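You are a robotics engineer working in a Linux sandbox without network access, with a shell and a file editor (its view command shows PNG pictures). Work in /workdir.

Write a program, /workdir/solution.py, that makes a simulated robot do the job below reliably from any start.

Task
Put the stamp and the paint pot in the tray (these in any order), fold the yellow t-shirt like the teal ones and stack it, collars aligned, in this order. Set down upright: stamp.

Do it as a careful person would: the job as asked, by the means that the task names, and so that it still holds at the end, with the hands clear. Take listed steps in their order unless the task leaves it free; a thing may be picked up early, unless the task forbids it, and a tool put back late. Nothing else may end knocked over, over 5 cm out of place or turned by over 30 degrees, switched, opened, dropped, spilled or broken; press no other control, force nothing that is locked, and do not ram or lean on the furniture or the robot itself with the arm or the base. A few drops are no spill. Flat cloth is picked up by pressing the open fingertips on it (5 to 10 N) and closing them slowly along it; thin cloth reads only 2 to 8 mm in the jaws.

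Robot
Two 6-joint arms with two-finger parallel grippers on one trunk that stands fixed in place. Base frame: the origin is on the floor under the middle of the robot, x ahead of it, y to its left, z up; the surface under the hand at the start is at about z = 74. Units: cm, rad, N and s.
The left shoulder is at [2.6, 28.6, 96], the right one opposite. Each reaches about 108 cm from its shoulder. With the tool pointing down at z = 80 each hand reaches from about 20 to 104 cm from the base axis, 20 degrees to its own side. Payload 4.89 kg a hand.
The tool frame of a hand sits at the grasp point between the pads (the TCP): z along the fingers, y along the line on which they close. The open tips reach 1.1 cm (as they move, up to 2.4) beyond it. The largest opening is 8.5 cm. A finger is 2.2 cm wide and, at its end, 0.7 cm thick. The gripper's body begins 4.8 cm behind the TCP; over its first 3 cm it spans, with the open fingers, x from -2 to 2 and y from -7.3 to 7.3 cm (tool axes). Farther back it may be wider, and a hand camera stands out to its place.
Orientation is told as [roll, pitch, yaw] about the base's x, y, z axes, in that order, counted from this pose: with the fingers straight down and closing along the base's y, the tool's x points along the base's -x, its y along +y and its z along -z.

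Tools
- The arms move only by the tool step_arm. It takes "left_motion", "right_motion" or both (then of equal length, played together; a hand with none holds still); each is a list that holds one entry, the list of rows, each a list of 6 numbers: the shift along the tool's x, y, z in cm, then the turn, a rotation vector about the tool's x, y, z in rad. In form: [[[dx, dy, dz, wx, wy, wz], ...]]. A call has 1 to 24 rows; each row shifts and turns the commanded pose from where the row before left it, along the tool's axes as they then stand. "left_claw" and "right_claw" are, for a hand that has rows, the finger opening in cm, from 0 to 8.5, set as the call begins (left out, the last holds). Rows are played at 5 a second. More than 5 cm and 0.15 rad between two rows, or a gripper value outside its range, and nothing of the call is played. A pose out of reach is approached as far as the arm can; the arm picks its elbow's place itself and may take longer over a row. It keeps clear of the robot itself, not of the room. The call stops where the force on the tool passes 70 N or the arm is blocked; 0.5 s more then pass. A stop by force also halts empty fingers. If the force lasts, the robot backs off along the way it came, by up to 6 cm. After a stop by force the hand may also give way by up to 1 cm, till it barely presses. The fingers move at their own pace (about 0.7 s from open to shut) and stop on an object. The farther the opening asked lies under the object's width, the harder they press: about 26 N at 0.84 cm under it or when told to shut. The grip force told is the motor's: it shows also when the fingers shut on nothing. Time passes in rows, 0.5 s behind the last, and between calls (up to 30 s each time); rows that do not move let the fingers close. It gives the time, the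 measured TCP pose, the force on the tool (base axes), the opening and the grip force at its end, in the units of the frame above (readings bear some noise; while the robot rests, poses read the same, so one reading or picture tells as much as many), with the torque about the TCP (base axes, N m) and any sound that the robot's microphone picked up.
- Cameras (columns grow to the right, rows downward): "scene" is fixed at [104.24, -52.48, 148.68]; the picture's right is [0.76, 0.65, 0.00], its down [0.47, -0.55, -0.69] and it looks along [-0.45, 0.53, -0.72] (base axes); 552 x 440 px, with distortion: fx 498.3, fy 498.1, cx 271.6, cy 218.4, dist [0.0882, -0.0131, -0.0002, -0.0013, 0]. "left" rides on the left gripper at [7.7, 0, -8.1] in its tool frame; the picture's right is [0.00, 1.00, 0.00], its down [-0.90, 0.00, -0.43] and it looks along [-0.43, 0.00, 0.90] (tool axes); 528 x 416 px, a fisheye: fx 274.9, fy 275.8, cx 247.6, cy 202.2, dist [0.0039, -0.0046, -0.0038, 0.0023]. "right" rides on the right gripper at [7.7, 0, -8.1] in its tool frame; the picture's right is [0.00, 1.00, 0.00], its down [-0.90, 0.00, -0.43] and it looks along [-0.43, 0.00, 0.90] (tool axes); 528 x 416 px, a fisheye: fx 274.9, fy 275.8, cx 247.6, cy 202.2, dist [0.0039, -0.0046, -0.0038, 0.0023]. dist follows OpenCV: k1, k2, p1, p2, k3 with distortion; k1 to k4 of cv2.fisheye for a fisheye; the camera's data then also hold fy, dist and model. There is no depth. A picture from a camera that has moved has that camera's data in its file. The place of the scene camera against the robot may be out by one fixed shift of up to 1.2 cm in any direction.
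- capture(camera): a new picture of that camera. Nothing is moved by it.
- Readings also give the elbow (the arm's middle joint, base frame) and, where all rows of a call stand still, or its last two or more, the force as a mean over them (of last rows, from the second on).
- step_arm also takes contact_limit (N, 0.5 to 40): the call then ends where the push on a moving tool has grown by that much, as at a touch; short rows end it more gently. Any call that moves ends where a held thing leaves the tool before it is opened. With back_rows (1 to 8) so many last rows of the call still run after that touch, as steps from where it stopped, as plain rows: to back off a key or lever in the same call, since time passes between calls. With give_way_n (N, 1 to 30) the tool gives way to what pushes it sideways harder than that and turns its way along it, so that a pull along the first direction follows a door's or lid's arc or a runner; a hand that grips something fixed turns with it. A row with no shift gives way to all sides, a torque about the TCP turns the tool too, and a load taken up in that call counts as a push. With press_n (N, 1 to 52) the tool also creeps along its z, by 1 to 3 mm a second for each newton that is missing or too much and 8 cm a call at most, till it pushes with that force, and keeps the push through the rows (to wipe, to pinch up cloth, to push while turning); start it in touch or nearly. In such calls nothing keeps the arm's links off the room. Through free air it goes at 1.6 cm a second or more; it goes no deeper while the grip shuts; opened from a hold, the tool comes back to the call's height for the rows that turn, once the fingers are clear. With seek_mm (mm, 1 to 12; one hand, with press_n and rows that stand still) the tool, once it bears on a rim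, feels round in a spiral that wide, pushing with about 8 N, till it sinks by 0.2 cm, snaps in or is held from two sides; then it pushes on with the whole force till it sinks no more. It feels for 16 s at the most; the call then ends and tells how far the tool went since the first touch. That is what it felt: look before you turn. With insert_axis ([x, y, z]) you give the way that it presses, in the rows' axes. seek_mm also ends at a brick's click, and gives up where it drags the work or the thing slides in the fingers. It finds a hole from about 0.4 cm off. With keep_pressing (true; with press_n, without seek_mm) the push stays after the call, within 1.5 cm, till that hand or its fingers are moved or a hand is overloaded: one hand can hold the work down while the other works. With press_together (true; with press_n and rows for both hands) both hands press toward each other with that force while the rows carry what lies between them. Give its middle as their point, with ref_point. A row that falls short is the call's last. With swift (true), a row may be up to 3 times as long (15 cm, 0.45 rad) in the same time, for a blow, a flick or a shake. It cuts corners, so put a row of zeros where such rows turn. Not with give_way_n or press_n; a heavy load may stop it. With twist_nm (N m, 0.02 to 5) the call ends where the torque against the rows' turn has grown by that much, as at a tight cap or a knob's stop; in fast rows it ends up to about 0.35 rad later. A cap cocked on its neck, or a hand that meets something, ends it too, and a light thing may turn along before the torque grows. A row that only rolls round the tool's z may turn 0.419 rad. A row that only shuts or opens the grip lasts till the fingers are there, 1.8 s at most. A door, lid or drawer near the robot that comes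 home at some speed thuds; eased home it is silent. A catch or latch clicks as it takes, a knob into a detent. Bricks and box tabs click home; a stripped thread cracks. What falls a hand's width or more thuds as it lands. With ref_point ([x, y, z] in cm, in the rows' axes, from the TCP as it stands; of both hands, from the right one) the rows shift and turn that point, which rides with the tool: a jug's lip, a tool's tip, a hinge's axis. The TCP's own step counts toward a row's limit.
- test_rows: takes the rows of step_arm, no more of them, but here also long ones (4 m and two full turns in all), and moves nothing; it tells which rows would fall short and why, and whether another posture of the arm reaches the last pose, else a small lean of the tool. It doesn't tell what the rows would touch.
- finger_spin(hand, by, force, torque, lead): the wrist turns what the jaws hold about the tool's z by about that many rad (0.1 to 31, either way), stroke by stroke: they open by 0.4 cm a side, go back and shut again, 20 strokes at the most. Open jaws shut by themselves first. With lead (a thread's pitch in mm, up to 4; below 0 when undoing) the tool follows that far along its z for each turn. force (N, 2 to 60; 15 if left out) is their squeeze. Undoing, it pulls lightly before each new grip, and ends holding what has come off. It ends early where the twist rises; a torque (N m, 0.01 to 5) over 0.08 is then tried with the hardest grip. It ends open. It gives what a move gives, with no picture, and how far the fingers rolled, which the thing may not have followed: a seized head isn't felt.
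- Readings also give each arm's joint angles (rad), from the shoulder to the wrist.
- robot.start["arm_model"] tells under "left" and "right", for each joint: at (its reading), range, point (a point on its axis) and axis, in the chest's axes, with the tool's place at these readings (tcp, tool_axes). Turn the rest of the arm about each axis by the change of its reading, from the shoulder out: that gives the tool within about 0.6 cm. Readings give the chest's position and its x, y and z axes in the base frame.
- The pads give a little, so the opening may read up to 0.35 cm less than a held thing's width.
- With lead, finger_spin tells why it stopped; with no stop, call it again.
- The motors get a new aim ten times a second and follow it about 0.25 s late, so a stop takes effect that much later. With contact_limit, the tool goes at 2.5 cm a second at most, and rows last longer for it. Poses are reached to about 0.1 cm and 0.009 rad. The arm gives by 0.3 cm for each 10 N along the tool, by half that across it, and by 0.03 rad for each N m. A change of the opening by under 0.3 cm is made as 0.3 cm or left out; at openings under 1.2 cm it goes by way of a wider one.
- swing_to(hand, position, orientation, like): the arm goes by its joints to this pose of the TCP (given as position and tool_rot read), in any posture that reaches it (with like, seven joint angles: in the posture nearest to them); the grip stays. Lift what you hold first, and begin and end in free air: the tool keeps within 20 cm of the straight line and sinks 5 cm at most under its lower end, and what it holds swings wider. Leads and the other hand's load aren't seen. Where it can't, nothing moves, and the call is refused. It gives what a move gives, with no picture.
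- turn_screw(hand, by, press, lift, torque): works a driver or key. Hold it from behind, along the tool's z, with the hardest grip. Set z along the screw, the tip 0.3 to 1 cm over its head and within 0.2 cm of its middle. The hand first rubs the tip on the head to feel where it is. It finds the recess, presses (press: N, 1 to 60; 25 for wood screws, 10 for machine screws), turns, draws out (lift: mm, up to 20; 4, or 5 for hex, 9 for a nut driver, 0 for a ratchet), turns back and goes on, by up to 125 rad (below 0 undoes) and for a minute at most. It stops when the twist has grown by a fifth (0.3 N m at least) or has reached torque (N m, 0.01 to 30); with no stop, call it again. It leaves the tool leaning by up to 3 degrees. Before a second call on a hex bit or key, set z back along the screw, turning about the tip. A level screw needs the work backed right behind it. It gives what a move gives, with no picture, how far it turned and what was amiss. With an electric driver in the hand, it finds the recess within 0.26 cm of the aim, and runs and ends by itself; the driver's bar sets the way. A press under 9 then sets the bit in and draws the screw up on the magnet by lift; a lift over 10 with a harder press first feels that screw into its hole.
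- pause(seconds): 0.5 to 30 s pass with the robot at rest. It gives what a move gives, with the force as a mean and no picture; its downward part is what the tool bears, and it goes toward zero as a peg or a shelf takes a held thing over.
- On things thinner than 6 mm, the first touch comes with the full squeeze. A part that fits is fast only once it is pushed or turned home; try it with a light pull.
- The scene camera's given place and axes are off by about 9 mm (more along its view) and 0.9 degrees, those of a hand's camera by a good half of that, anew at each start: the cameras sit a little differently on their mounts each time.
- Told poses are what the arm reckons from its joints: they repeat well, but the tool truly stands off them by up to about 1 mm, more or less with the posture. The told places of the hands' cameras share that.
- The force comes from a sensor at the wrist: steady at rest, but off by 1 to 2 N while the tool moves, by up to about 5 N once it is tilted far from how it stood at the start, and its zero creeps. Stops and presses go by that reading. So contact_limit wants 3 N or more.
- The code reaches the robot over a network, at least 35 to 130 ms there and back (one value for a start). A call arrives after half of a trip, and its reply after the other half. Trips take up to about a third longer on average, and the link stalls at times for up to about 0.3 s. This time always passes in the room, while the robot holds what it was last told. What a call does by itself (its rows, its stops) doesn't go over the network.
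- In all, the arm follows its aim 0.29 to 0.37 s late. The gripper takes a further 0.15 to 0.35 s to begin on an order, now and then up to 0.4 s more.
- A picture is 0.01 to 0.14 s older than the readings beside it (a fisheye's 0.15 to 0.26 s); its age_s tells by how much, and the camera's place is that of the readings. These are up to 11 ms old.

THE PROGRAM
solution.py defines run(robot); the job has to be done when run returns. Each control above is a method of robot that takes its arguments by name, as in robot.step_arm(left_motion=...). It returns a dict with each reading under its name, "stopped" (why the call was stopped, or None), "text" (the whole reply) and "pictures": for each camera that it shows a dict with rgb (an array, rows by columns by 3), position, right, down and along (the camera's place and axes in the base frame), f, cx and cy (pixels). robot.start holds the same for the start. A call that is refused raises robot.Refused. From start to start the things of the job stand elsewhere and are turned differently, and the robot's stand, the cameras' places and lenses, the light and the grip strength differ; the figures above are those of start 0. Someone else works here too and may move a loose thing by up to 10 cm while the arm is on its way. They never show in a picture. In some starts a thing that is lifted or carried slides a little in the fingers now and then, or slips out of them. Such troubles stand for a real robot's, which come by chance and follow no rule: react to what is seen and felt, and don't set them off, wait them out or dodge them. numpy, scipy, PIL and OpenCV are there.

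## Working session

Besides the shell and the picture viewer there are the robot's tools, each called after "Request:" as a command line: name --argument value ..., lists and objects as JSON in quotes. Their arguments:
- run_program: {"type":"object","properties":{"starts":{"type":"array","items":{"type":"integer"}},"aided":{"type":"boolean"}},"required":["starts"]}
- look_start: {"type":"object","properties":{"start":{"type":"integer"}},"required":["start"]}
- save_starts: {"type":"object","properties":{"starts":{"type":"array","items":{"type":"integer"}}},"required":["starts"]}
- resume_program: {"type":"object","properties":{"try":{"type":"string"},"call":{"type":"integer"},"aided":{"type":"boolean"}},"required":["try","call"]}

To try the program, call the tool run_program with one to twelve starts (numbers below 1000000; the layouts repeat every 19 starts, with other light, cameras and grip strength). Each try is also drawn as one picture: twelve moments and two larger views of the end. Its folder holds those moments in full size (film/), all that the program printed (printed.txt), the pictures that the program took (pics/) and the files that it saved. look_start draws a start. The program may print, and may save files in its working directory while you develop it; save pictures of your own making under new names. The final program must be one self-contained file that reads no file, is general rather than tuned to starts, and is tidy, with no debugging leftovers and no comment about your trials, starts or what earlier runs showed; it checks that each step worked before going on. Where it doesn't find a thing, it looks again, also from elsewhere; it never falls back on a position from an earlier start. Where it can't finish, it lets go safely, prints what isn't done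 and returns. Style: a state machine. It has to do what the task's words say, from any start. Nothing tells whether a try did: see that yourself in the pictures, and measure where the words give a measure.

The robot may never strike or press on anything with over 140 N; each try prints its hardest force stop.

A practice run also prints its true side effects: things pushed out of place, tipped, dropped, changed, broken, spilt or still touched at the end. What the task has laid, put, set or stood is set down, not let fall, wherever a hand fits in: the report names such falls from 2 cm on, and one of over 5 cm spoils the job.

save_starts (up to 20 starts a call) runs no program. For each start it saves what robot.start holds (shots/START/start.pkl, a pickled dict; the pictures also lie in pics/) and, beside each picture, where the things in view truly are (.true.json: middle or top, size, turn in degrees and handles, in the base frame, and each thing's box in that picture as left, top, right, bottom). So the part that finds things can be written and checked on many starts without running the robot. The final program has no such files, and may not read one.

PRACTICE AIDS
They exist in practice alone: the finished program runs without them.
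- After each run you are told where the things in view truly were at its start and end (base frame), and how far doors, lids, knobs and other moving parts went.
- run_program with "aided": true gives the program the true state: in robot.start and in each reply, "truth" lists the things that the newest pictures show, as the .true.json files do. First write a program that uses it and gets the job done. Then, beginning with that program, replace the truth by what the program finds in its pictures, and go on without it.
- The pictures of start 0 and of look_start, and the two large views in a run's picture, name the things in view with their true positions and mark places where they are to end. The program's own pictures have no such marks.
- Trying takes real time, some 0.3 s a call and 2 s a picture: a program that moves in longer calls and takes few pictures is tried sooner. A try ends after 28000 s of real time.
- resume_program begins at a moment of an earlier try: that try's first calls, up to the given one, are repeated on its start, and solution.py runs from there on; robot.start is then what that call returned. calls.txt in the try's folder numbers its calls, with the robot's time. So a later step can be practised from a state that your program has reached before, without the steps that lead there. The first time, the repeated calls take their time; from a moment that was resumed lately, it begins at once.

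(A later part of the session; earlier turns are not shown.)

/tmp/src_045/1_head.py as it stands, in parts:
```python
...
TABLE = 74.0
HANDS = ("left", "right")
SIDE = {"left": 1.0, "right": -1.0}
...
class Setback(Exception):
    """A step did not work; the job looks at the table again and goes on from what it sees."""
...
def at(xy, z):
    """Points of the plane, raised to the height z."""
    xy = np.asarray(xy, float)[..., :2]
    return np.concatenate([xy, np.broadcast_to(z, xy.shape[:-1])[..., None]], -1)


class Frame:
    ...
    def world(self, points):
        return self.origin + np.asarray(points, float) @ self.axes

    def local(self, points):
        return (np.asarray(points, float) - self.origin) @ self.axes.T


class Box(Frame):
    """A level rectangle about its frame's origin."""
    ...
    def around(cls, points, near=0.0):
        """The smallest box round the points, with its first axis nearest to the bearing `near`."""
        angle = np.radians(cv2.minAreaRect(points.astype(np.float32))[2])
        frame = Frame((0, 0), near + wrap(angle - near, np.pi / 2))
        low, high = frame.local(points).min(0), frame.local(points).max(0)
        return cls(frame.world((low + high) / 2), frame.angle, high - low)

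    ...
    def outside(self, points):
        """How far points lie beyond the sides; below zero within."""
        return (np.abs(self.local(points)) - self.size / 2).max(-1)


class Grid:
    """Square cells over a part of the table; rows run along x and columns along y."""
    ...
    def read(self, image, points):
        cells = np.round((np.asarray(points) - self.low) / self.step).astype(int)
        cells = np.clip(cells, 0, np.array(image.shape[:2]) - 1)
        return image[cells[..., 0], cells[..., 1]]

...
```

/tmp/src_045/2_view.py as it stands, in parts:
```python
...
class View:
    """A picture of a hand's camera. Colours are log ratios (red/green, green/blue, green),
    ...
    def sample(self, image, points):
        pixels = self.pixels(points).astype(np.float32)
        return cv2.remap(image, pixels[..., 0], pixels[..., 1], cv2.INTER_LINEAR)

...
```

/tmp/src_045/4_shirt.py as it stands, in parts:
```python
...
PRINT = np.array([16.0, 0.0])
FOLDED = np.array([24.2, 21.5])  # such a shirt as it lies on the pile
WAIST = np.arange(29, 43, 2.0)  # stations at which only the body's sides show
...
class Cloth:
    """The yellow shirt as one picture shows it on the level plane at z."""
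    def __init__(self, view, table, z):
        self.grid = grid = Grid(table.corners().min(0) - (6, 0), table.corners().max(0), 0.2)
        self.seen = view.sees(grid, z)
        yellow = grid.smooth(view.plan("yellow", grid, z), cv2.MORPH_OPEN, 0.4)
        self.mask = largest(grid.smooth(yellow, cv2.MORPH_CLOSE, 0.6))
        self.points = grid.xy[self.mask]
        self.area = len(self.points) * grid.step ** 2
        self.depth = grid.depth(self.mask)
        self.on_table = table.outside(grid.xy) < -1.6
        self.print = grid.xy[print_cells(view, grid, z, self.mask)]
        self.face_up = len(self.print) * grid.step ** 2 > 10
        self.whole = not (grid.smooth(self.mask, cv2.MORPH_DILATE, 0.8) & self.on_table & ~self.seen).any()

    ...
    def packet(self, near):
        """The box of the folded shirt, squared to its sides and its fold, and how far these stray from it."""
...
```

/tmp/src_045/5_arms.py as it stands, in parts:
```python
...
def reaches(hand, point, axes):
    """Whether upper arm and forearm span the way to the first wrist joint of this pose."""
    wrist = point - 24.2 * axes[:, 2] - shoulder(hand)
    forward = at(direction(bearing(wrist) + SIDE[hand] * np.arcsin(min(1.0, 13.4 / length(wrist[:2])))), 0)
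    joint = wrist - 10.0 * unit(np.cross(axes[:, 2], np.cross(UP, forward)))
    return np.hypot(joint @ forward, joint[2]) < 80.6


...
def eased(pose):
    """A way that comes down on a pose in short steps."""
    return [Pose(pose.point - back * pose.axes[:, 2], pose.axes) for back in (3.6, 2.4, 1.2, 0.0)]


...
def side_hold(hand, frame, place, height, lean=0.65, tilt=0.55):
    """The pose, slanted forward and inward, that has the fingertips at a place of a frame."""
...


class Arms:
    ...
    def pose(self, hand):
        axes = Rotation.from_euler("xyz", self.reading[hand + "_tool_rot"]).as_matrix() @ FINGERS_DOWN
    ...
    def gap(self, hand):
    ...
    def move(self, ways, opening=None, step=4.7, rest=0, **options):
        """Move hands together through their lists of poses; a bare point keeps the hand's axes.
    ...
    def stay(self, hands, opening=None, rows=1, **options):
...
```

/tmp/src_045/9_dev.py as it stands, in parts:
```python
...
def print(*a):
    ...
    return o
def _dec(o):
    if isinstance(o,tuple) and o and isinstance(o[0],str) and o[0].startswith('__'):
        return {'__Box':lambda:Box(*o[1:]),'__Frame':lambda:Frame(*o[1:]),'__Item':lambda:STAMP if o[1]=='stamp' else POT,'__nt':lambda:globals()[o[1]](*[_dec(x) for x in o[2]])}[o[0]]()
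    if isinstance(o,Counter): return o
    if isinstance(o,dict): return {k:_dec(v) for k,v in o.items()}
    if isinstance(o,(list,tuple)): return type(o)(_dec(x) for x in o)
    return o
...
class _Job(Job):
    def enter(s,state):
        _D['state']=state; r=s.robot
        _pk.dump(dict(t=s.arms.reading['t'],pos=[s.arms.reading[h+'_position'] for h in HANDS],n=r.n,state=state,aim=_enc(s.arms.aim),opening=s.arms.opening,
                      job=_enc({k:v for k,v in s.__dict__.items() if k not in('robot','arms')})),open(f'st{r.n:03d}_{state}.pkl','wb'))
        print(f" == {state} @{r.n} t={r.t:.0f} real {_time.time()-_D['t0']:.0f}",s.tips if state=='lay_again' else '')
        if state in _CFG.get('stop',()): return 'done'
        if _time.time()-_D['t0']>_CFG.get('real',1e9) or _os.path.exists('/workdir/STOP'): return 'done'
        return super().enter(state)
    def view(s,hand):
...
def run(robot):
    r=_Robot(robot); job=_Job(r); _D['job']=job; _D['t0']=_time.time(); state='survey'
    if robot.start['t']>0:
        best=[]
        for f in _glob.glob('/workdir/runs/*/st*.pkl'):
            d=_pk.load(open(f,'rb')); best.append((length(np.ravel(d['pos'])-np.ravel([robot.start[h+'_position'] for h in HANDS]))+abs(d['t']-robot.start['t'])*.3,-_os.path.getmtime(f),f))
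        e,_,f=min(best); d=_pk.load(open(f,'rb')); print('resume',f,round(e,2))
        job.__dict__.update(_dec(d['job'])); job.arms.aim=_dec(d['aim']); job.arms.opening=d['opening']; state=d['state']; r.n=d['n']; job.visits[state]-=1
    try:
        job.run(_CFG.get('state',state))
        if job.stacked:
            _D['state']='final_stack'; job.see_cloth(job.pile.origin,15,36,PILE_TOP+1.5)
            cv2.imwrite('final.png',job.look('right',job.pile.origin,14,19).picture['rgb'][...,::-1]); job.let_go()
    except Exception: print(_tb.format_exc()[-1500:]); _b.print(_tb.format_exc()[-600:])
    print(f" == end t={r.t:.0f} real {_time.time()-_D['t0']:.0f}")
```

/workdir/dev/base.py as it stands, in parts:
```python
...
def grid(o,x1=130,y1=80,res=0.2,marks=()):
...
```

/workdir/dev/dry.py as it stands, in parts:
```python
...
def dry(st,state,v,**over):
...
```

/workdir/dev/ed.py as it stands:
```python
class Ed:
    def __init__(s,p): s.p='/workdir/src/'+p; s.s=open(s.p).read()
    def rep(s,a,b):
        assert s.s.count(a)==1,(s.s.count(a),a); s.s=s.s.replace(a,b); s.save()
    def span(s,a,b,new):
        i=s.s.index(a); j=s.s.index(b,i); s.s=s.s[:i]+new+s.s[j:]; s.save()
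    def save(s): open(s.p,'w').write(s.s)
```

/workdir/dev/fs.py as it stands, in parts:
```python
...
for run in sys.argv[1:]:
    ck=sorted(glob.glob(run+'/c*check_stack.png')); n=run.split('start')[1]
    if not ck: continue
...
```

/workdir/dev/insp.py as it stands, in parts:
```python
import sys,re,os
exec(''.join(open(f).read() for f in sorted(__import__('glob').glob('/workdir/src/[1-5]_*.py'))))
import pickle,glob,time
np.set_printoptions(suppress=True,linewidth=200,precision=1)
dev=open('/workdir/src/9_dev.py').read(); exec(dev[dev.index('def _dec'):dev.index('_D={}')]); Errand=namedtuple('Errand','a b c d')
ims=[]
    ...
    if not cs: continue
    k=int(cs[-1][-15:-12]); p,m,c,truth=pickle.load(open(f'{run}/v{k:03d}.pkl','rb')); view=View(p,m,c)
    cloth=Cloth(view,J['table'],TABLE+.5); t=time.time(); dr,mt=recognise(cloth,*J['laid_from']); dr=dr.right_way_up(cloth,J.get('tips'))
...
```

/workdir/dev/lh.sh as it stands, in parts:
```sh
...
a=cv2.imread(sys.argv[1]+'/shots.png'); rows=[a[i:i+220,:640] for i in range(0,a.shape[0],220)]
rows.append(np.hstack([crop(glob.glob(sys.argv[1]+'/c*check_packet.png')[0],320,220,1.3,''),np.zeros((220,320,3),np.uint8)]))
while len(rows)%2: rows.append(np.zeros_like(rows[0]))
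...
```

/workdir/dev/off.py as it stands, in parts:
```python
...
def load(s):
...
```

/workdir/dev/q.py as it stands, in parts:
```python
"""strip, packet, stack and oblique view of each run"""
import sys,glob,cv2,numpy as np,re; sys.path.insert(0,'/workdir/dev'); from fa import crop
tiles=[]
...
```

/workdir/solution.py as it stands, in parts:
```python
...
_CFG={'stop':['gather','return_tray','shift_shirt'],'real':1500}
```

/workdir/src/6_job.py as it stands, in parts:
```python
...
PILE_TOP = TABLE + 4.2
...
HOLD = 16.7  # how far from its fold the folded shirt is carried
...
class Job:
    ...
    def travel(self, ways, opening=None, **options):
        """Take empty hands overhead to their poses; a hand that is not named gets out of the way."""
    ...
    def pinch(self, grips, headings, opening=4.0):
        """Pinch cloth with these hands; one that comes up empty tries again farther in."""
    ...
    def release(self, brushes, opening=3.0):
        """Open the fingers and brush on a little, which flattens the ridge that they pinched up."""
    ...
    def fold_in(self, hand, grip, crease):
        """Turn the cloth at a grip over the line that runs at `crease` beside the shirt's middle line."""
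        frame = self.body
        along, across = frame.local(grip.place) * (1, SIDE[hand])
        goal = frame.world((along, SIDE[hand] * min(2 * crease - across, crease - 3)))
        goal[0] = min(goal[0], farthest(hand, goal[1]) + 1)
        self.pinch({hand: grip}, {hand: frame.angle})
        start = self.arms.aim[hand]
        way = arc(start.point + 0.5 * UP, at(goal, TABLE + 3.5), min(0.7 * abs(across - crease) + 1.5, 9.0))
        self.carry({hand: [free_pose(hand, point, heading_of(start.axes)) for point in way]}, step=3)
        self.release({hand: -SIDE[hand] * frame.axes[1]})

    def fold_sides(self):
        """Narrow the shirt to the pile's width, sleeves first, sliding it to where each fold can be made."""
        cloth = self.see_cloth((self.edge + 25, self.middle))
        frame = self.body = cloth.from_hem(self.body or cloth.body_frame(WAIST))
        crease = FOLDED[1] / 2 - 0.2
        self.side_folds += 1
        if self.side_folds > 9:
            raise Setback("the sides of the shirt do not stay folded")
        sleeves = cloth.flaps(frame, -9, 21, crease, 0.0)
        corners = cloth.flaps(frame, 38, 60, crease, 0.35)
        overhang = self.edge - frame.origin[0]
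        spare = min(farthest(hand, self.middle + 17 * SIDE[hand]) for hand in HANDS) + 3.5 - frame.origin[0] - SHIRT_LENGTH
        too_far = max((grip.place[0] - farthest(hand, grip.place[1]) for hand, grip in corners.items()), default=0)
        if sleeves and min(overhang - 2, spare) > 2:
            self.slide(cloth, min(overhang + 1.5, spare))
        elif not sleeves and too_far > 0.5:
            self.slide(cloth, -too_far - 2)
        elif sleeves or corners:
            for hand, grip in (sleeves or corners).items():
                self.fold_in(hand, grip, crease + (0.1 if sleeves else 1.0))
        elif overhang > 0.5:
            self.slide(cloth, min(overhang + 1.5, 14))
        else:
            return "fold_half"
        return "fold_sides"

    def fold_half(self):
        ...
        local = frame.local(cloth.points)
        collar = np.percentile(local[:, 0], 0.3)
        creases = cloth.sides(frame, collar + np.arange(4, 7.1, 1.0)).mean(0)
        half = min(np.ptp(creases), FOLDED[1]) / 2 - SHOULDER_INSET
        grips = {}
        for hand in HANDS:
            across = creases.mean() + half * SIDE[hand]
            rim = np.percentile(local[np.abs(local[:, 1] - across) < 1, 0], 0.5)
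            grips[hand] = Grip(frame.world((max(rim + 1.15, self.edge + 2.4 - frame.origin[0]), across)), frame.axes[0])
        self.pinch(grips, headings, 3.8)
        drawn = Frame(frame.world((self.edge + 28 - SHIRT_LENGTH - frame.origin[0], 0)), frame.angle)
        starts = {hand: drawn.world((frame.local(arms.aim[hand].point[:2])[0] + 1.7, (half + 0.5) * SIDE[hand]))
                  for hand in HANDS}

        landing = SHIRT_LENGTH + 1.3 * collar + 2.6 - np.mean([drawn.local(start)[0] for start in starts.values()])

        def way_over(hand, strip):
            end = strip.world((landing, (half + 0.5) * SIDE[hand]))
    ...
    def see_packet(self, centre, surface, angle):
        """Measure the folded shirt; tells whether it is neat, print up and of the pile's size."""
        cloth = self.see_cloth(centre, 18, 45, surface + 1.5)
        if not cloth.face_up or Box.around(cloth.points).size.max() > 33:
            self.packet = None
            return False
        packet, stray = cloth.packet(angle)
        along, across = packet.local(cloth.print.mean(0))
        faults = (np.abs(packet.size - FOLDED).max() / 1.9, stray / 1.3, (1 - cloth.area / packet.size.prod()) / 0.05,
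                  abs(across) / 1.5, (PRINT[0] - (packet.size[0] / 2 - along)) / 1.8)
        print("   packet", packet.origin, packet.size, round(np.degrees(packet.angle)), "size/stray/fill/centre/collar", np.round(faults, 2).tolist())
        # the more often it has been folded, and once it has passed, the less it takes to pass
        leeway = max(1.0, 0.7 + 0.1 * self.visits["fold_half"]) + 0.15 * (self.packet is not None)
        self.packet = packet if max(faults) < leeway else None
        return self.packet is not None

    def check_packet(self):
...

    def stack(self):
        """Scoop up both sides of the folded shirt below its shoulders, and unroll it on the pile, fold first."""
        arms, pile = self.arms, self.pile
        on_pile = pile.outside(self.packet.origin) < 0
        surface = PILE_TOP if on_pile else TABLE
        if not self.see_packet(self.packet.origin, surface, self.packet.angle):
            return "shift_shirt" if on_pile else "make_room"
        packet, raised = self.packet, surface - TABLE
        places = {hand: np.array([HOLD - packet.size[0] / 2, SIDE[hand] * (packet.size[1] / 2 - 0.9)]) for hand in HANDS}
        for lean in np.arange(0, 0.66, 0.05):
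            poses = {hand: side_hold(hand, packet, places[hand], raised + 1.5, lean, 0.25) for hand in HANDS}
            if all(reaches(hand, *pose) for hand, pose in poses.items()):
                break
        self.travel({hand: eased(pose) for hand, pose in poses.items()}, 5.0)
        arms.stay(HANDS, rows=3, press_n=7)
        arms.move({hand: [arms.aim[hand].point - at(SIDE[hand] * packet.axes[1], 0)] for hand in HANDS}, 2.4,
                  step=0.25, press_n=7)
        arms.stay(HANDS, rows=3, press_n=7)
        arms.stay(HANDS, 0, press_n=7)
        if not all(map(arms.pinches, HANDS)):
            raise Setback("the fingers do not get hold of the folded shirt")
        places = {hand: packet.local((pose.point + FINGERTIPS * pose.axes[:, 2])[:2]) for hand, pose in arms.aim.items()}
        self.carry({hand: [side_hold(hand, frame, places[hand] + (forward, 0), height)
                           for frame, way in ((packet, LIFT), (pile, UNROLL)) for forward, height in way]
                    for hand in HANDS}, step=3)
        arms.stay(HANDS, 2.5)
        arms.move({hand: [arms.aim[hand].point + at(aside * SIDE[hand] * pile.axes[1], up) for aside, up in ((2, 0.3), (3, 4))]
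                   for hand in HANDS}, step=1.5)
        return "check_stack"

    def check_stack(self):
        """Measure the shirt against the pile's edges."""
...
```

View /workdir/viz/a.png

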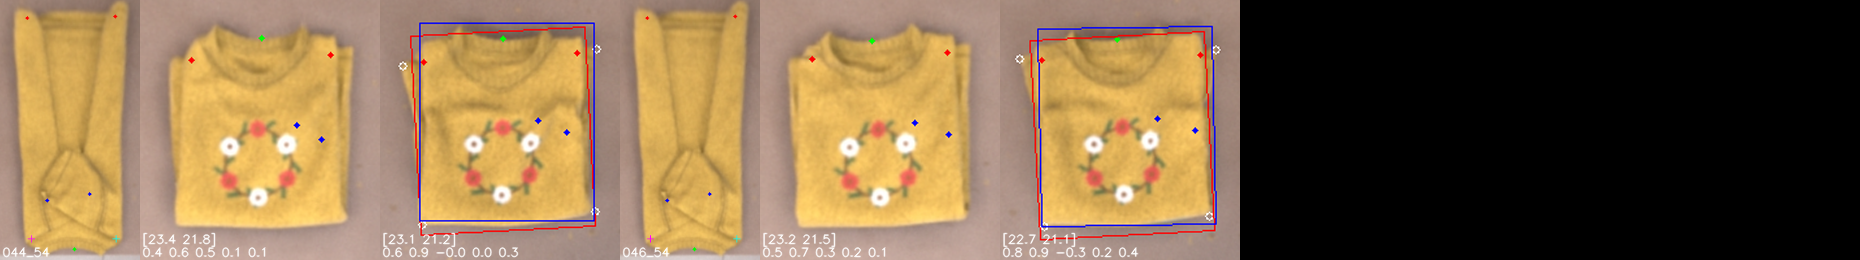

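```bash
cd /workdir && cat > dev/wr.py <<'E'
import sys,re,os,glob,pickle
exec(''.join(open(f).read() for f in sorted(glob.glob('/workdir/src/[1-5]_*.py'))))
dev=open('/workdir/src/9_dev.py').read(); exec(dev[dev.index('def _dec'):dev.index('_D={}')]); Errand=namedtuple('Errand','a b c d')
out=[]
for run in sys.argv[1:]:
    J=_dec(pickle.load(open(sorted(glob.glob(run+'/st*.pkl'))[-1],'rb'))['job'])
    for c in sorted(glob.glob(run+'/c*check_packet.png')+glob.glob(run+'/c*check_stack.png')):
        k=int(c.split('/')[-1][1:4]); p,m,tc,truth=pickle.load(open(f'{run}/v{k:03d}.pkl','rb')); view=View(p,m,tc); z=(79.7 if 'stack' in c else 75.5)
        cloth=Cloth(view,J['table'],z)
        if not cloth.whole or len(cloth.print)<20: continue
        b=Box.around(cloth.points,0.0)
        if b.size.max()>33: continue
        box,stray=cloth.packet(b.angle)
        g=Grid((-13,-13),(13,13),.2); w=at(box.world(g.xy),z)
        out.append(dict(name=run.split('start')[1]+':'+str(k)+('s' if 'stack' in c else ''),rgb=view.sample(view.rgb,w),col=view.sample(view.colour,w),size=box.size,pr=box.local(cloth.print),top=[t['top_z']-z+1.5 for t in truth or [] if 'top_z' in t]))
pickle.dump(out,open('/tmp/packets.pkl','wb')); print(len(out))
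E
python3 dev/wr.py runs/039_* runs/04[0-6]_*
cat > /tmp/wr2.py <<'E'
import pickle,numpy as np,cv2
P=pickle.load(open('/tmp/packets.pkl','rb')); xy=np.stack(np.meshgrid(*[np.arange(-13,13,.2)]*2,indexing='ij'),-1)
for p in P:
    pr=p['pr']; c=pr.mean(0); ev=np.sqrt(np.linalg.eigvalsh(np.cov(pr.T))); p['ev']=ev; p['area']=len(pr)*.04
    r=np.linalg.norm(xy-c,axis=-1); L=p['col'][...,2]
    m=(np.abs(xy)<p['size']/2-2.2).all(-1)&(np.abs(r-4.2)>2.0)&(np.linalg.norm(xy-(p['size'][0]/2,0),axis=-1)>7.5)
    def bl(s): return cv2.GaussianBlur(L*m,(0,0),s/.2)/np.maximum(cv2.GaussianBlur(m*1.,(0,0),s/.2),1e-3)
    d=bl(.3)-bl(1.5); p['w']=np.sqrt((d[m]**2).mean())*100; p['m']=m
P.sort(key=lambda p:p['ev'][0]); T=[]
for p in P:
    im=cv2.resize(np.clip(p['rgb'],0,255).astype(np.uint8)[::-1,::-1],(170,170),interpolation=cv2.INTER_CUBIC)
    cv2.putText(im,p['name']+(f" h{p['top'][0]:.1f}" if p['top'] else ''),(2,10),0,.38,(255,255,255),1,cv2.LINE_AA); cv2.putText(im,f"{p['ev'][0]:.2f} {p['ev'][1]:.2f} a{p['area']:.0f} w{p['w']:.1f}",(2,166),0,.4,(255,255,255),1,cv2.LINE_AA); T.append(im)
while len(T)%10: T.append(T[0]*0)
cv2.imwrite('/workdir/viz/a.png',np.vstack([np.hstack(T[i:i+10]) for i in range(0,len(T),10)])[...,::-1])
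E
python3 /tmp/wr2.py
```

```text
56
```

View /workdir/viz/a.png

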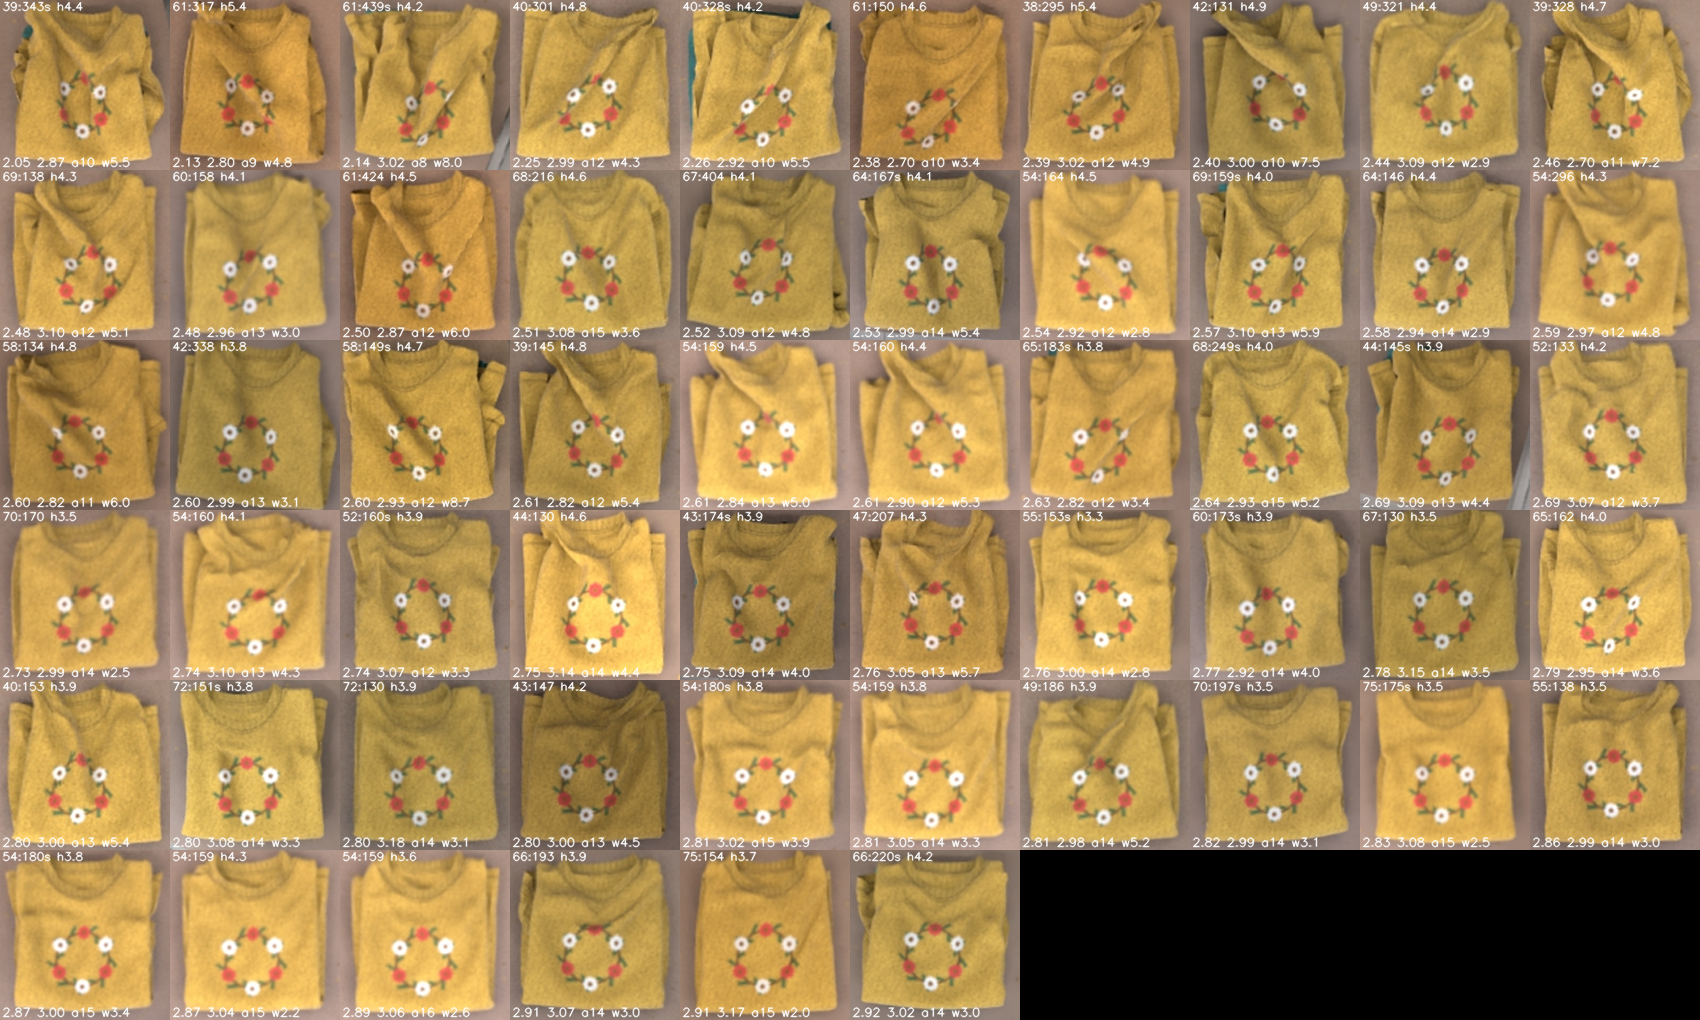

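```bash
cd /workdir && python3 - <<'E'
import sys; sys.path.insert(0,'/workdir/dev')
from ed import Ed
e=Ed('6_job.py')
e.rep("max(rim + 1.15,","max(rim + 1.3,")
e.rep("self.pinch(grips, headings, 3.8)","self.pinch(grips, headings, 3.9)")
e.rep('''        faults = (np.abs(packet.size - FOLDED).max() / 1.9, stray / 1.3, (1 - cloth.area / packet.size.prod()) / 0.05,
                  abs(across) / 1.5, (PRINT[0] - (packet.size[0] / 2 - along)) / 1.8)
''','''        roundness = np.sqrt(np.linalg.eigvalsh(np.cov(cloth.print.T))[0]) / PRINT_SPREAD  # wrinkles narrow the print
        faults = (np.abs(packet.size - FOLDED).max() / 1.9, stray / 1.3, (1 - cloth.area / packet.size.prod()) / 0.05,
                  abs(across) / 1.5, (PRINT[0] - (packet.size[0] / 2 - along)) / 1.8, (1 - roundness) / 0.15)
''')
e.rep('''        goal = frame.world((along, SIDE[hand] * min(2 * crease - across, crease - 3)))
''','''        way = max(2 * (across - crease), across - crease + 3)
        goal = frame.world((along - 0.03 * way, SIDE[hand] * (across - way)))
''')
e.rep("crease + (0.1 if sleeves else 1.0)","crease + (0.25 if sleeves else 1.0)")
e.span('    def stack(self):','        places = {hand: packet.local((pose.point','''    def scoop(self, hands, surface, inset):
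        """Press down astride the folded shirt's sides, and gather all its layers between the fingers."""
        arms, packet = self.arms, self.packet
        for lean in np.arange(0, 0.66, 0.05):
            poses = {hand: side_hold(hand, packet, (HOLD - packet.size[0] / 2, SIDE[hand] * (packet.size[1] / 2 - inset)),
                                     surface - TABLE + 1.5, lean, 0.25) for hand in HANDS}
            if all(reaches(hand, *pose) for hand, pose in poses.items()):
                break
        self.travel({hand: eased(poses[hand]) for hand in hands}, 4.1 + inset)
        arms.stay(hands, rows=3, press_n=7)
        arms.move({hand: [arms.aim[hand].point - at(SIDE[hand] * packet.axes[1], 0)] for hand in hands}, 2.4,
                  step=0.25, press_n=7)
        arms.stay(hands, rows=3, press_n=7)
        arms.stay(hands, 0, press_n=7)

    def stack(self):
        """Scoop up both sides of the folded shirt below its shoulders, and unroll it on the pile, fold first."""
        arms, pile = self.arms, self.pile
        on_pile = pile.outside(self.packet.origin) < 0
        surface = PILE_TOP if on_pile else TABLE
        if not self.see_packet(self.packet.origin, surface, self.packet.angle):
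            return "shift_shirt" if on_pile else "make_room"
        packet = self.packet
        self.scoop(HANDS, surface, 0.9)
        thin = [hand for hand in HANDS if arms.gap(hand) < 0.56]
        if thin:  # the top layer was missed
            self.release({hand: SIDE[hand] * 1.5 * packet.axes[1] for hand in thin}, 2.5)
            self.scoop(thin, surface, 1.7)
        if not all(map(arms.pinches, HANDS)):
            raise Setback("the fingers do not get hold of the folded shirt")
''')
e=Ed('4_shirt.py')
e.rep("FOLDED = np.array","PRINT_SPREAD = 2.95  # the standard deviation of its flowers, in any direction\nFOLDED = np.array")
e.rep("self.face_up = len(self.print) * grid.step ** 2 > 10","self.face_up = len(self.print) * grid.step ** 2 > 9")
e=Ed('9_dev.py')
e.rep("        if state in _CFG.get('stop',()): return 'done'\n","        if state in _CFG.get('stop',()) or (state=='gather' and s.visits['fold_half']>=_CFG.get('folds',99)): return 'done'\n")
E
grep -n "face_up" src/*.py | cut -c1-120; sed -n '/def fold_in/,/def fold_sides/p' src/6_job.py
```

```text
src/4_shirt.py:35:        self.face_up = len(self.print) * grid.step ** 2 > 9
src/6_job.py:671:        if not cloth.face_up or Box.around(cloth.points).size.max() > 33:
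src/9_dev.py:61:    cv2.putText(_D['img'],f"{m:.2f} up={cloth.face_up}",(30,36),0,.5,(255,255,255)); _draw(); return d,m
    def fold_in(self, hand, grip, crease):
        """Turn the cloth at a grip over the line that runs at `crease` beside the shirt's middle line."""
        frame = self.body
        along, across = frame.local(grip.place) * (1, SIDE[hand])
        way = max(2 * (across - crease), across - crease + 3)
        goal = frame.world((along - 0.03 * way, SIDE[hand] * (across - way)))
        goal[0] = min(goal[0], farthest(hand, goal[1]) + 1)
        self.pinch({hand: grip}, {hand: frame.angle})
        start = self.arms.aim[hand]
        way = arc(start.point + 0.5 * UP, at(goal, TABLE + 3.5), min(0.7 * abs(across - crease) + 1.5, 9.0))
        self.carry({hand: [free_pose(hand, point, heading_of(start.axes)) for point in way]}, step=3)
        self.release({hand: -SIDE[hand] * frame.axes[1]})

    def fold_sides(self):
```

```bash
cd /workdir && python3 - <<'E'
import sys; sys.path.insert(0,'/workdir/dev')
from ed import Ed
e=Ed('6_job.py')
e.rep('''        way = max(2 * (across - crease), across - crease + 3)
        goal = frame.world((along - 0.03 * way, SIDE[hand] * (across - way)))
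''','''        distance = max(2 * (across - crease), across - crease + 3)
        goal = frame.world((along - 0.03 * distance, SIDE[hand] * (across - distance)))
''')
E
cat > /tmp/d1.py <<'E'
import sys; sys.argv=['x']; exec(open('/workdir/dev/dry.py').read().split("if __name__")[0])
R='/workdir/runs/045_start72/'
dry(R+'st089_fold_sides.pkl','fold_sides',R+'v091.pkl')
dry(R+'st117_fold_half.pkl','fold_half',R+'v119.pkl')
dry(R+'st138_stack.pkl','stack',R+'v140.pkl')
E
python3 /tmp/d1.py | cut -c1-200; rm -rf /tmp/src_047; cp -r src /tmp/src_047; dev/build.sh "{'real':2700,'folds':1,'stop':['return_tray','shift_shirt']}"
```

```text
fold_sides -> fold_sides
   drift [[-10.0, -10.1, -9.9, -10.2, -10.2, -10.3, -10.4], [10.1, 10.0, 10.1, 10.1, 10.0, 10.2, 10.3]] [[-10.7, -10.7, -10.8, -10.9, -10.9, -11.0, -11.1], [10.6, 10.7, 10.7, 10.8, 10.7, 10.7, 10.8]]
fold_half -> check_packet
   packet [82.2  6.2] [23.3 21.1] 2 size/stray/fill/centre/collar [0.45, 0.46, 0.21, 0.34, 0.16, 0.3]
stack -> check_stack
1685 solution.py
```

Request:
run_program --starts '[76,77,78,80,81,82,86,87,88,90,92,93]' --aided true

```text
start 76: the program ran to its end; ended at 499 s after 219 calls; force stops 0; side effects: tee tray was pushed out of place; picture: runs/047_start76/film.png
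truly, at the start (base frame, cm): stamp middle [85.9, -7.9, 77.1], turned 109.0 degrees; tray top [77.3, 10.6, 74.4], turned -85.0 degrees; paint pot middle [76.7, -4.3, 76.7], turned 123.0 degrees; yellow t-shirt middle [88.8, -23.2, 77.0], its own corners (two of the hem, then the upper outer ends) [[81.1, -21.0, 74.2], [87.6, -26.1, 74.5], [87.4, -31.8, 74.1], [83.5, -14.2, 74.1]], the middle of its top edge [98.7, -25.9, 74.9], 18% lying open; tray middle [77.3, 10.6, 75.1], turned -85.0 degrees; folded teal t-shirt middle [87.2, -50.3, 77.1], turned -60.0 degrees
truly, at the end (base frame, cm): stamp middle [79.6, 38.6, 77.5], turned 165.0 degrees; tray top [75.0, 38.1, 74.4], turned -85.0 degrees; paint pot middle [70.7, 37.5, 77.1], turned 123.0 degrees; yellow t-shirt middle [96.9, -5.2, 74.6], its own corners (two of the hem, then the upper outer ends) [[102.4, 25.9, 75.6], [77.9, 8.1, 74.2], [88.4, -28.2, 74.1], [83.1, -4.4, 74.3]], the middle of its top edge [102.9, -24.3, 74.6], 57% lying open; tray middle [75.0, 38.1, 75.1], turned -85.0 degrees
Not done: the yellow t-shirt is not folded and stacked neatly; the tray is not back in its place

start 77: the program ran to its end; ended at 341 s after 155 calls; force stops 0; side effects: market pile was pushed out of place; picture: runs/047_start77/film.png
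truly, at the start (base frame, cm): stamp middle [84.9, 32.8, 77.1], turned 99.0 degrees; tray top [76.0, 62.0, 74.4], turned -90.0 degrees; paint pot middle [68.0, 41.4, 76.7], turned 71.0 degrees; yellow t-shirt middle [82.8, 15.7, 77.0], its own corners (two of the hem, then the upper outer ends) [[74.9, 14.4, 74.2], [82.9, 12.6, 74.5], [85.1, 7.4, 74.1], [74.1, 21.6, 74.1]], the middle of its top edge [92.8, 17.4, 74.9], 18% lying open
truly, at the end (base frame, cm): stamp middle [80.5, 62.1, 77.5], turned 99.0 degrees; tray top [76.0, 62.0, 74.4], turned -90.0 degrees; paint pot middle [71.5, 62.1, 77.1], turned 71.0 degrees; yellow t-shirt middle [76.9, 20.6, 75.3], its own corners (two of the hem, then the upper outer ends) [[84.5, 27.0, 75.4], [87.3, 13.0, 74.6], [80.8, 17.5, 74.5], [75.2, 29.4, 75.6]], the middle of its top edge [85.6, 22.4, 77.8], 28% lying open; tray middle [76.0, 62.0, 75.1], turned -90.0 degrees; folded teal t-shirt middle [87.7, -22.6, 77.1], turned -106.0 degrees; folded teal t-shirt middle [88.5, -23.5, 75.0], turned -109.0 degrees
Not done: the yellow t-shirt is not folded and stacked neatly; the pile is not back in its place

start 78: the program ran to its end; ended at 328 s after 147 calls; force stops 0; side effects: market pile was pushed out of place; tee tray was pushed out of place; picture: runs/047_start78/film.png
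truly, at the start (base frame, cm): stamp middle [72.3, -4.1, 77.1], turned -27.0 degrees; tray top [76.0, 22.0, 74.4], turned -90.0 degrees; paint pot middle [80.4, 1.3, 76.7], turned -103.0 degrees; yellow t-shirt middle [84.1, -27.5, 77.0], its own corners (two of the hem, then the upper outer ends) [[76.2, -26.0, 74.2], [83.2, -30.4, 74.5], [83.5, -36.1, 74.1], [78.0, -19.0, 74.1]], the middle of its top edge [94.2, -29.3, 74.9], 18% lying open; tray middle [76.0, 22.0, 75.1], turned -90.0 degrees; folded teal t-shirt middle [82.1, -54.5, 77.1], turned -85.0 degrees
truly, at the end (base frame, cm): stamp middle [71.3, 36.9, 77.5], turned -27.0 degrees; tray top [76.0, 36.9, 74.4], turned -90.0 degrees; paint pot middle [80.7, 36.8, 77.1], turned -103.0 degrees; yellow t-shirt middle [77.8, -42.4, 79.5], its own corners (two of the hem, then the upper outer ends) [[87.2, -34.8, 78.8], [88.4, -49.9, 78.8], [77.2, -51.7, 79.8], [74.2, -34.0, 79.0]], the middle of its top edge [89.8, -42.4, 78.1], 28% lying open; folded teal t-shirt middle [77.6, -41.9, 77.1], turned -87.0 degrees; tray middle [76.0, 36.9, 75.1], turned -90.0 degrees; folded teal t-shirt middle [78.8, -42.3, 75.0], turned -89.0 degrees
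Not done: the tray is not back in its place; the pile is not back in its place

start 80: the program ran to its end; ended at 365 s after 163 calls; force stops 0; side effects: market pile was pushed out of place; picture: runs/047_start80/film.png
truly, at the start (base frame, cm): stamp middle [69.2, 35.3, 77.1], turned 154.0 degrees; tray top [76.0, 62.0, 74.4], turned -90.0 degrees; paint pot middle [85.9, 29.3, 76.7], turned -48.0 degrees; yellow t-shirt middle [79.9, 18.0, 77.0], its own corners (two of the hem, then the upper outer ends) [[72.2, 20.3, 74.2], [78.7, 15.2, 74.5], [78.4, 9.5, 74.1], [74.7, 27.1, 74.1]], the middle of its top edge [89.7, 15.2, 74.9], 18% lying open; folded teal t-shirt middle [86.1, -17.2, 77.1], turned -70.0 degrees; tray middle [76.0, 62.0, 75.1], turned -90.0 degrees; folded teal t-shirt middle [87.4, -17.0, 75.0], turned -73.0 degrees
truly, at the end (base frame, cm): stamp middle [71.5, 62.1, 77.5], turned 153.0 degrees; tray top [76.0, 62.0, 74.4], turned -90.0 degrees; paint pot middle [80.7, 62.1, 77.1], turned -91.0 degrees; yellow t-shirt middle [85.4, -23.1, 79.5], its own corners (two of the hem, then the upper outer ends) [[95.3, -14.7, 78.8], [91.4, -26.4, 79.2], [87.5, -29.9, 80.2], [78.8, -20.6, 79.0]], the middle of its top edge [96.6, -18.2, 78.9], 27% lying open; tray middle [76.0, 62.0, 75.1], turned -90.0 degrees; folded teal t-shirt middle [86.0, -22.9, 77.1], turned -72.0 degrees; folded teal t-shirt middle [87.4, -22.3, 75.0], turned -74.0 degrees
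Not done: the pile is not back in its place

start 81: the program ran to its end; ended at 444 s after 191 calls; force stops 0; side effects: tee tray was pushed out of place; picture: runs/047_start81/film.png
truly, at the start (base frame, cm): stamp middle [82.2, -8.1, 77.1], turned 162.0 degrees; tray top [76.0, 22.0, 74.4], turned -90.0 degrees; paint pot middle [91.1, 1.3, 76.7], turned -12.0 degrees; yellow t-shirt middle [82.6, -26.3, 77.0], its own corners (two of the hem, then the upper outer ends) [[74.7, -25.2, 74.2], [81.9, -29.3, 74.4], [82.5, -35.0, 74.1], [76.0, -18.2, 74.1]], the middle of its top edge [92.8, -27.5, 74.9], 18% lying open; folded teal t-shirt middle [75.1, -56.6, 77.1], turned -82.0 degrees; folded teal t-shirt middle [76.5, -56.6, 75.0], turned -84.0 degrees; tray middle [76.0, 22.0, 75.1], turned -90.0 degrees
truly, at the end (base frame, cm): stamp middle [80.6, 36.9, 77.5], turned -160.0 degrees; tray top [76.0, 37.0, 74.4], turned -90.0 degrees; paint pot middle [71.8, 37.0, 77.1], turned 8.0 degrees; yellow t-shirt middle [75.7, 0.8, 75.3], its own corners (two of the hem, then the upper outer ends) [[80.9, 5.5, 75.2], [84.5, -6.5, 74.3], [75.6, -9.7, 75.6], [72.4, 11.9, 74.9]], the middle of its top edge [88.4, 2.6, 74.2], 30% lying open; tray middle [76.0, 37.0, 75.1], turned -90.0 degrees; folded teal t-shirt middle [75.1, -56.6, 77.1], turned -82.0 degrees; folded teal t-shirt middle [76.5, -56.6, 75.0], turned -84.0 degrees
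Not done: the yellow t-shirt is not folded and stacked neatly; the tray is not back in its place

start 82: the program ran to its end; ended at 404 s after 192 calls; force stops 0; side effects: market pile was pushed out of place; picture: runs/047_start82/film.png
truly, at the start (base frame, cm): stamp middle [72.9, 44.6, 77.1], turned -134.0 degrees; tray top [81.0, 57.0, 74.4], turned -90.0 degrees; paint pot middle [82.7, 34.0, 76.7], turned -6.0 degrees; yellow t-shirt middle [79.2, 8.0, 77.0], its own corners (two of the hem, then the upper outer ends) [[72.2, 12.0, 74.2], [77.4, 5.5, 74.5], [75.9, 0.1, 74.1], [76.2, 18.1, 74.1]], the middle of its top edge [88.2, 3.1, 74.9], 18% lying open; folded teal t-shirt middle [79.8, -19.4, 77.1], turned -80.0 degrees; folded teal t-shirt middle [81.2, -19.3, 75.0], turned -83.0 degrees; tray middle [81.0, 57.0, 75.1], turned -90.0 degrees
truly, at the end (base frame, cm): stamp middle [76.5, 57.1, 77.5], turned -134.0 degrees; tray top [81.0, 57.0, 74.4], turned -90.0 degrees; paint pot middle [85.8, 57.1, 77.1], turned -7.0 degrees; yellow t-shirt middle [77.8, -29.6, 79.4], its own corners (two of the hem, then the upper outer ends) [[83.5, -20.4, 79.7], [84.9, -34.5, 79.2], [83.1, -27.0, 78.8], [82.1, -33.3, 79.3]], the middle of its top edge [89.3, -27.9, 78.3], 28% lying open; folded teal t-shirt middle [78.5, -29.3, 77.1], turned -80.0 degrees; folded teal t-shirt middle [80.0, -28.7, 75.0], turned -82.0 degrees; tray middle [81.0, 57.0, 75.1], turned -90.0 degrees
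Not done: the pile is not back in its place

start 86: the program ran to its end; ended at 441 s after 204 calls; force stops 0; side effects: none; picture: runs/047_start86/film.png
truly, at the start (base frame, cm): stamp middle [69.5, 26.8, 77.1], turned 125.0 degrees; tray top [81.0, 42.0, 74.4], turned -90.0 degrees; paint pot middle [72.9, 13.6, 76.7], turned 120.0 degrees; yellow t-shirt middle [90.2, -7.4, 77.0], its own corners (two of the hem, then the upper outer ends) [[82.7, -4.6, 74.2], [88.8, -10.1, 74.5], [88.2, -15.8, 74.1], [85.6, 2.0, 74.1]], the middle of its top edge [99.8, -10.8, 74.9], 18% lying open; tray middle [81.0, 42.0, 75.1], turned -90.0 degrees; folded teal t-shirt middle [84.4, -35.6, 77.1], turned -103.0 degrees; folded teal t-shirt middle [85.2, -37.0, 75.0], turned -105.0 degrees
truly, at the end (base frame, cm): stamp middle [85.6, 42.3, 77.5], turned 161.0 degrees; tray top [81.0, 42.0, 74.4], turned -90.0 degrees; paint pot middle [76.3, 42.2, 77.1], turned 117.0 degrees; yellow t-shirt middle [83.2, -31.6, 79.4], its own corners (two of the hem, then the upper outer ends) [[92.6, -21.1, 78.0], [90.1, -40.3, 78.7], [79.3, -42.3, 79.5], [84.8, -19.6, 80.1]], the middle of its top edge [94.5, -34.3, 78.3], 29% lying open; folded teal t-shirt middle [83.6, -31.9, 77.1], turned -100.0 degrees; tray middle [81.0, 42.0, 75.1], turned -90.0 degrees; folded teal t-shirt middle [84.4, -33.4, 75.0], turned -103.0 degrees
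Not done: the yellow t-shirt is not folded and stacked neatly; the pile is not back in its place

start 87: the program ran to its end; ended at 416 s after 182 calls; force stops 0; side effects: tee tray was pushed out of place; picture: runs/047_start87/film.png
truly, at the start (base frame, cm): stamp middle [92.1, -6.8, 77.1], turned 45.0 degrees; tray top [86.0, 12.0, 74.4], turned -90.0 degrees; paint pot middle [75.9, -8.3, 76.7], turned 167.0 degrees; yellow t-shirt middle [84.3, -36.4, 77.0], its own corners (two of the hem, then the upper outer ends) [[77.4, -32.3, 74.2], [82.5, -38.8, 74.5], [80.9, -44.3, 74.1], [81.4, -26.3, 74.1]], the middle of its top edge [93.2, -41.4, 74.9], 18% lying open
truly, at the end (base frame, cm): stamp middle [90.7, 31.0, 77.5], turned 62.0 degrees; tray top [85.9, 30.8, 74.4], turned -90.0 degrees; paint pot middle [81.4, 30.7, 77.1], turned 167.0 degrees; yellow t-shirt middle [85.9, -7.6, 75.4], its own corners (two of the hem, then the upper outer ends) [[94.2, -1.1, 75.1], [95.8, -16.4, 74.6], [86.3, -19.8, 74.1], [81.2, -0.7, 75.3]], the middle of its top edge [98.5, -7.8, 74.5], 28% lying open; tray middle [85.9, 30.8, 75.1], turned -90.0 degrees
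Not done: the yellow t-shirt is not folded and stacked neatly; the tray is not back in its place

start 88: the program ran to its end; ended at 436 s after 201 calls; force stops 0; side effects: tee tray was pushed out of place; market pile was pushed out of place; picture: runs/047_start88/film.png
truly, at the start (base frame, cm): stamp middle [67.4, 14.4, 77.1], turned -126.0 degrees; tray top [83.2, 18.1, 74.4], turned 154.0 degrees; paint pot middle [75.5, -3.5, 76.7], turned 86.0 degrees; yellow t-shirt middle [84.9, -14.1, 77.0], its own corners (two of the hem, then the upper outer ends) [[77.2, -11.6, 74.2], [83.6, -16.9, 74.5], [83.1, -22.6, 74.1], [79.9, -4.9, 74.1]], the middle of its top edge [94.6, -17.1, 74.9], 17% lying open; tray middle [83.2, 18.1, 75.1], turned 154.0 degrees
truly, at the end (base frame, cm): stamp middle [98.0, 47.3, 77.5], turned -127.0 degrees; tray top [95.8, 43.1, 74.4], turned 153.0 degrees; paint pot middle [93.7, 39.0, 77.1], turned 114.0 degrees; yellow t-shirt middle [86.2, -33.0, 79.5], its own corners (two of the hem, then the upper outer ends) [[92.0, -22.9, 79.4], [93.8, -36.6, 79.1], [87.2, -44.2, 80.7], [84.5, -22.3, 80.0]], the middle of its top edge [97.6, -31.4, 78.3], 29% lying open; folded teal t-shirt middle [86.5, -32.4, 77.1], turned -84.0 degrees; folded teal t-shirt middle [87.8, -32.6, 75.0], turned -86.0 degrees
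Not done: the tray is not back in its place; the pile is not back in its place

start 90: the program ran to its end; ended at 445 s after 180 calls; force stops 0; side effects: none; picture: runs/047_start90/film.png
truly, at the start (base frame, cm): stamp middle [90.9, 16.0, 77.1], turned 140.0 degrees; tray top [86.0, 37.0, 74.4], turned -90.0 degrees; paint pot middle [77.1, 13.4, 76.7], turned -137.0 degrees; yellow t-shirt middle [93.1, -10.1, 77.0], its own corners (two of the hem, then the upper outer ends) [[86.1, -6.2, 74.2], [91.3, -12.6, 74.5], [89.9, -18.1, 74.1], [89.9, -0.1, 74.1]], the middle of its top edge [102.1, -14.9, 74.9], 17% lying open; tray middle [86.0, 37.0, 75.1], turned -90.0 degrees; folded teal t-shirt middle [91.6, -42.9, 77.1], turned -92.0 degrees; folded teal t-shirt middle [92.5, -43.9, 75.0], turned -94.0 degrees
truly, at the end (base frame, cm): stamp middle [90.6, 37.3, 77.5], turned 140.0 degrees; tray top [86.0, 37.0, 74.4], turned -90.0 degrees; paint pot middle [81.6, 37.2, 77.1], turned -136.0 degrees; yellow t-shirt middle [79.5, -1.2, 73.9], its own corners (two of the hem, then the upper outer ends) [[104.5, 7.1, 74.7], [102.7, -12.0, 75.4], [65.1, 1.1, 74.2], [66.4, -6.3, 74.0]], the middle of its top edge [67.6, -0.5, 64.2], 47% lying open; tray middle [86.0, 37.0, 75.1], turned -90.0 degrees
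Not done: the yellow t-shirt is not folded and stacked neatly

start 92: the program ran to its end; ended at 482 s after 219 calls; force stops 0; side effects: market pile was pushed out of place; tee tray was pushed out of place; picture: runs/047_start92/film.png
truly, at the start (base frame, cm): stamp middle [78.8, 8.8, 77.1], turned 14.0 degrees; tray top [79.1, 20.8, 74.4], turned 79.0 degrees; paint pot middle [85.1, 0.6, 76.7], turned 70.0 degrees; yellow t-shirt middle [85.2, -18.9, 77.0], its own corners (two of the hem, then the upper outer ends) [[77.5, -16.9, 74.2], [84.1, -21.8, 74.5], [84.0, -27.5, 74.1], [79.7, -10.0, 74.1]], the middle of its top edge [95.1, -21.4, 74.9], 18% lying open; folded teal t-shirt middle [85.6, -42.7, 77.1], turned -95.0 degrees; tray middle [79.1, 20.8, 75.1], turned 79.0 degrees; folded teal t-shirt middle [86.5, -44.0, 75.0], turned -97.0 degrees
truly, at the end (base frame, cm): stamp middle [78.3, 40.1, 77.5], turned 14.0 degrees; tray top [82.7, 39.0, 74.4], turned 79.0 degrees; paint pot middle [87.5, 37.8, 77.1], turned 70.0 degrees; yellow t-shirt middle [82.5, -35.9, 79.3], its own corners (two of the hem, then the upper outer ends) [[91.3, -28.2, 79.3], [89.6, -40.5, 78.7], [84.2, -40.9, 78.6], [85.3, -37.4, 79.0]], the middle of its top edge [94.8, -36.6, 78.1], 29% lying open; folded teal t-shirt middle [82.6, -35.6, 77.1], turned -89.0 degrees; folded teal t-shirt middle [83.5, -36.2, 75.0], turned -91.0 degrees; tray middle [82.7, 39.0, 75.1], turned 79.0 degrees
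Not done: the tray is not back in its place; the pile is not back in its place

start 93: the program ran to its end; ended at 291 s after 127 calls; force stops 0; side effects: none; picture: runs/047_start93/film.png
truly, at the start (base frame, cm): stamp middle [74.1, 12.0, 77.1], turned 46.0 degrees; tray top [76.0, 42.0, 74.4], turned -90.0 degrees; paint pot middle [85.6, 12.4, 76.7], turned 37.0 degrees; yellow t-shirt middle [80.4, -4.4, 77.0], its own corners (two of the hem, then the upper outer ends) [[72.8, -2.0, 74.2], [79.2, -7.2, 74.5], [78.8, -12.9, 74.1], [75.4, 4.8, 74.1]], the middle of its top edge [90.2, -7.4, 74.9], 18% lying open; tray middle [76.0, 42.0, 75.1], turned -90.0 degrees; folded teal t-shirt middle [79.5, -36.1, 77.1], turned -94.0 degrees; folded teal t-shirt middle [80.4, -37.3, 75.0], turned -97.0 degrees
truly, at the end (base frame, cm): stamp middle [71.4, 42.0, 77.5], turned -12.0 degrees; tray top [76.0, 42.0, 74.4], turned -90.0 degrees; paint pot middle [80.8, 42.1, 77.1], turned 37.0 degrees; yellow t-shirt middle [75.7, 4.5, 75.3], its own corners (two of the hem, then the upper outer ends) [[84.6, 8.9, 74.4], [82.3, -0.8, 75.0], [75.7, -6.0, 75.2], [75.6, 5.4, 76.6]], the middle of its top edge [88.5, 4.4, 74.2], 29% lying open; tray middle [76.0, 42.0, 75.1], turned -90.0 degrees; folded teal t-shirt middle [79.5, -36.1, 77.1], turned -94.0 degrees; folded teal t-shirt middle [80.4, -37.3, 75.0], turned -97.0 degrees
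Not done: the yellow t-shirt is not folded and stacked neatly
```

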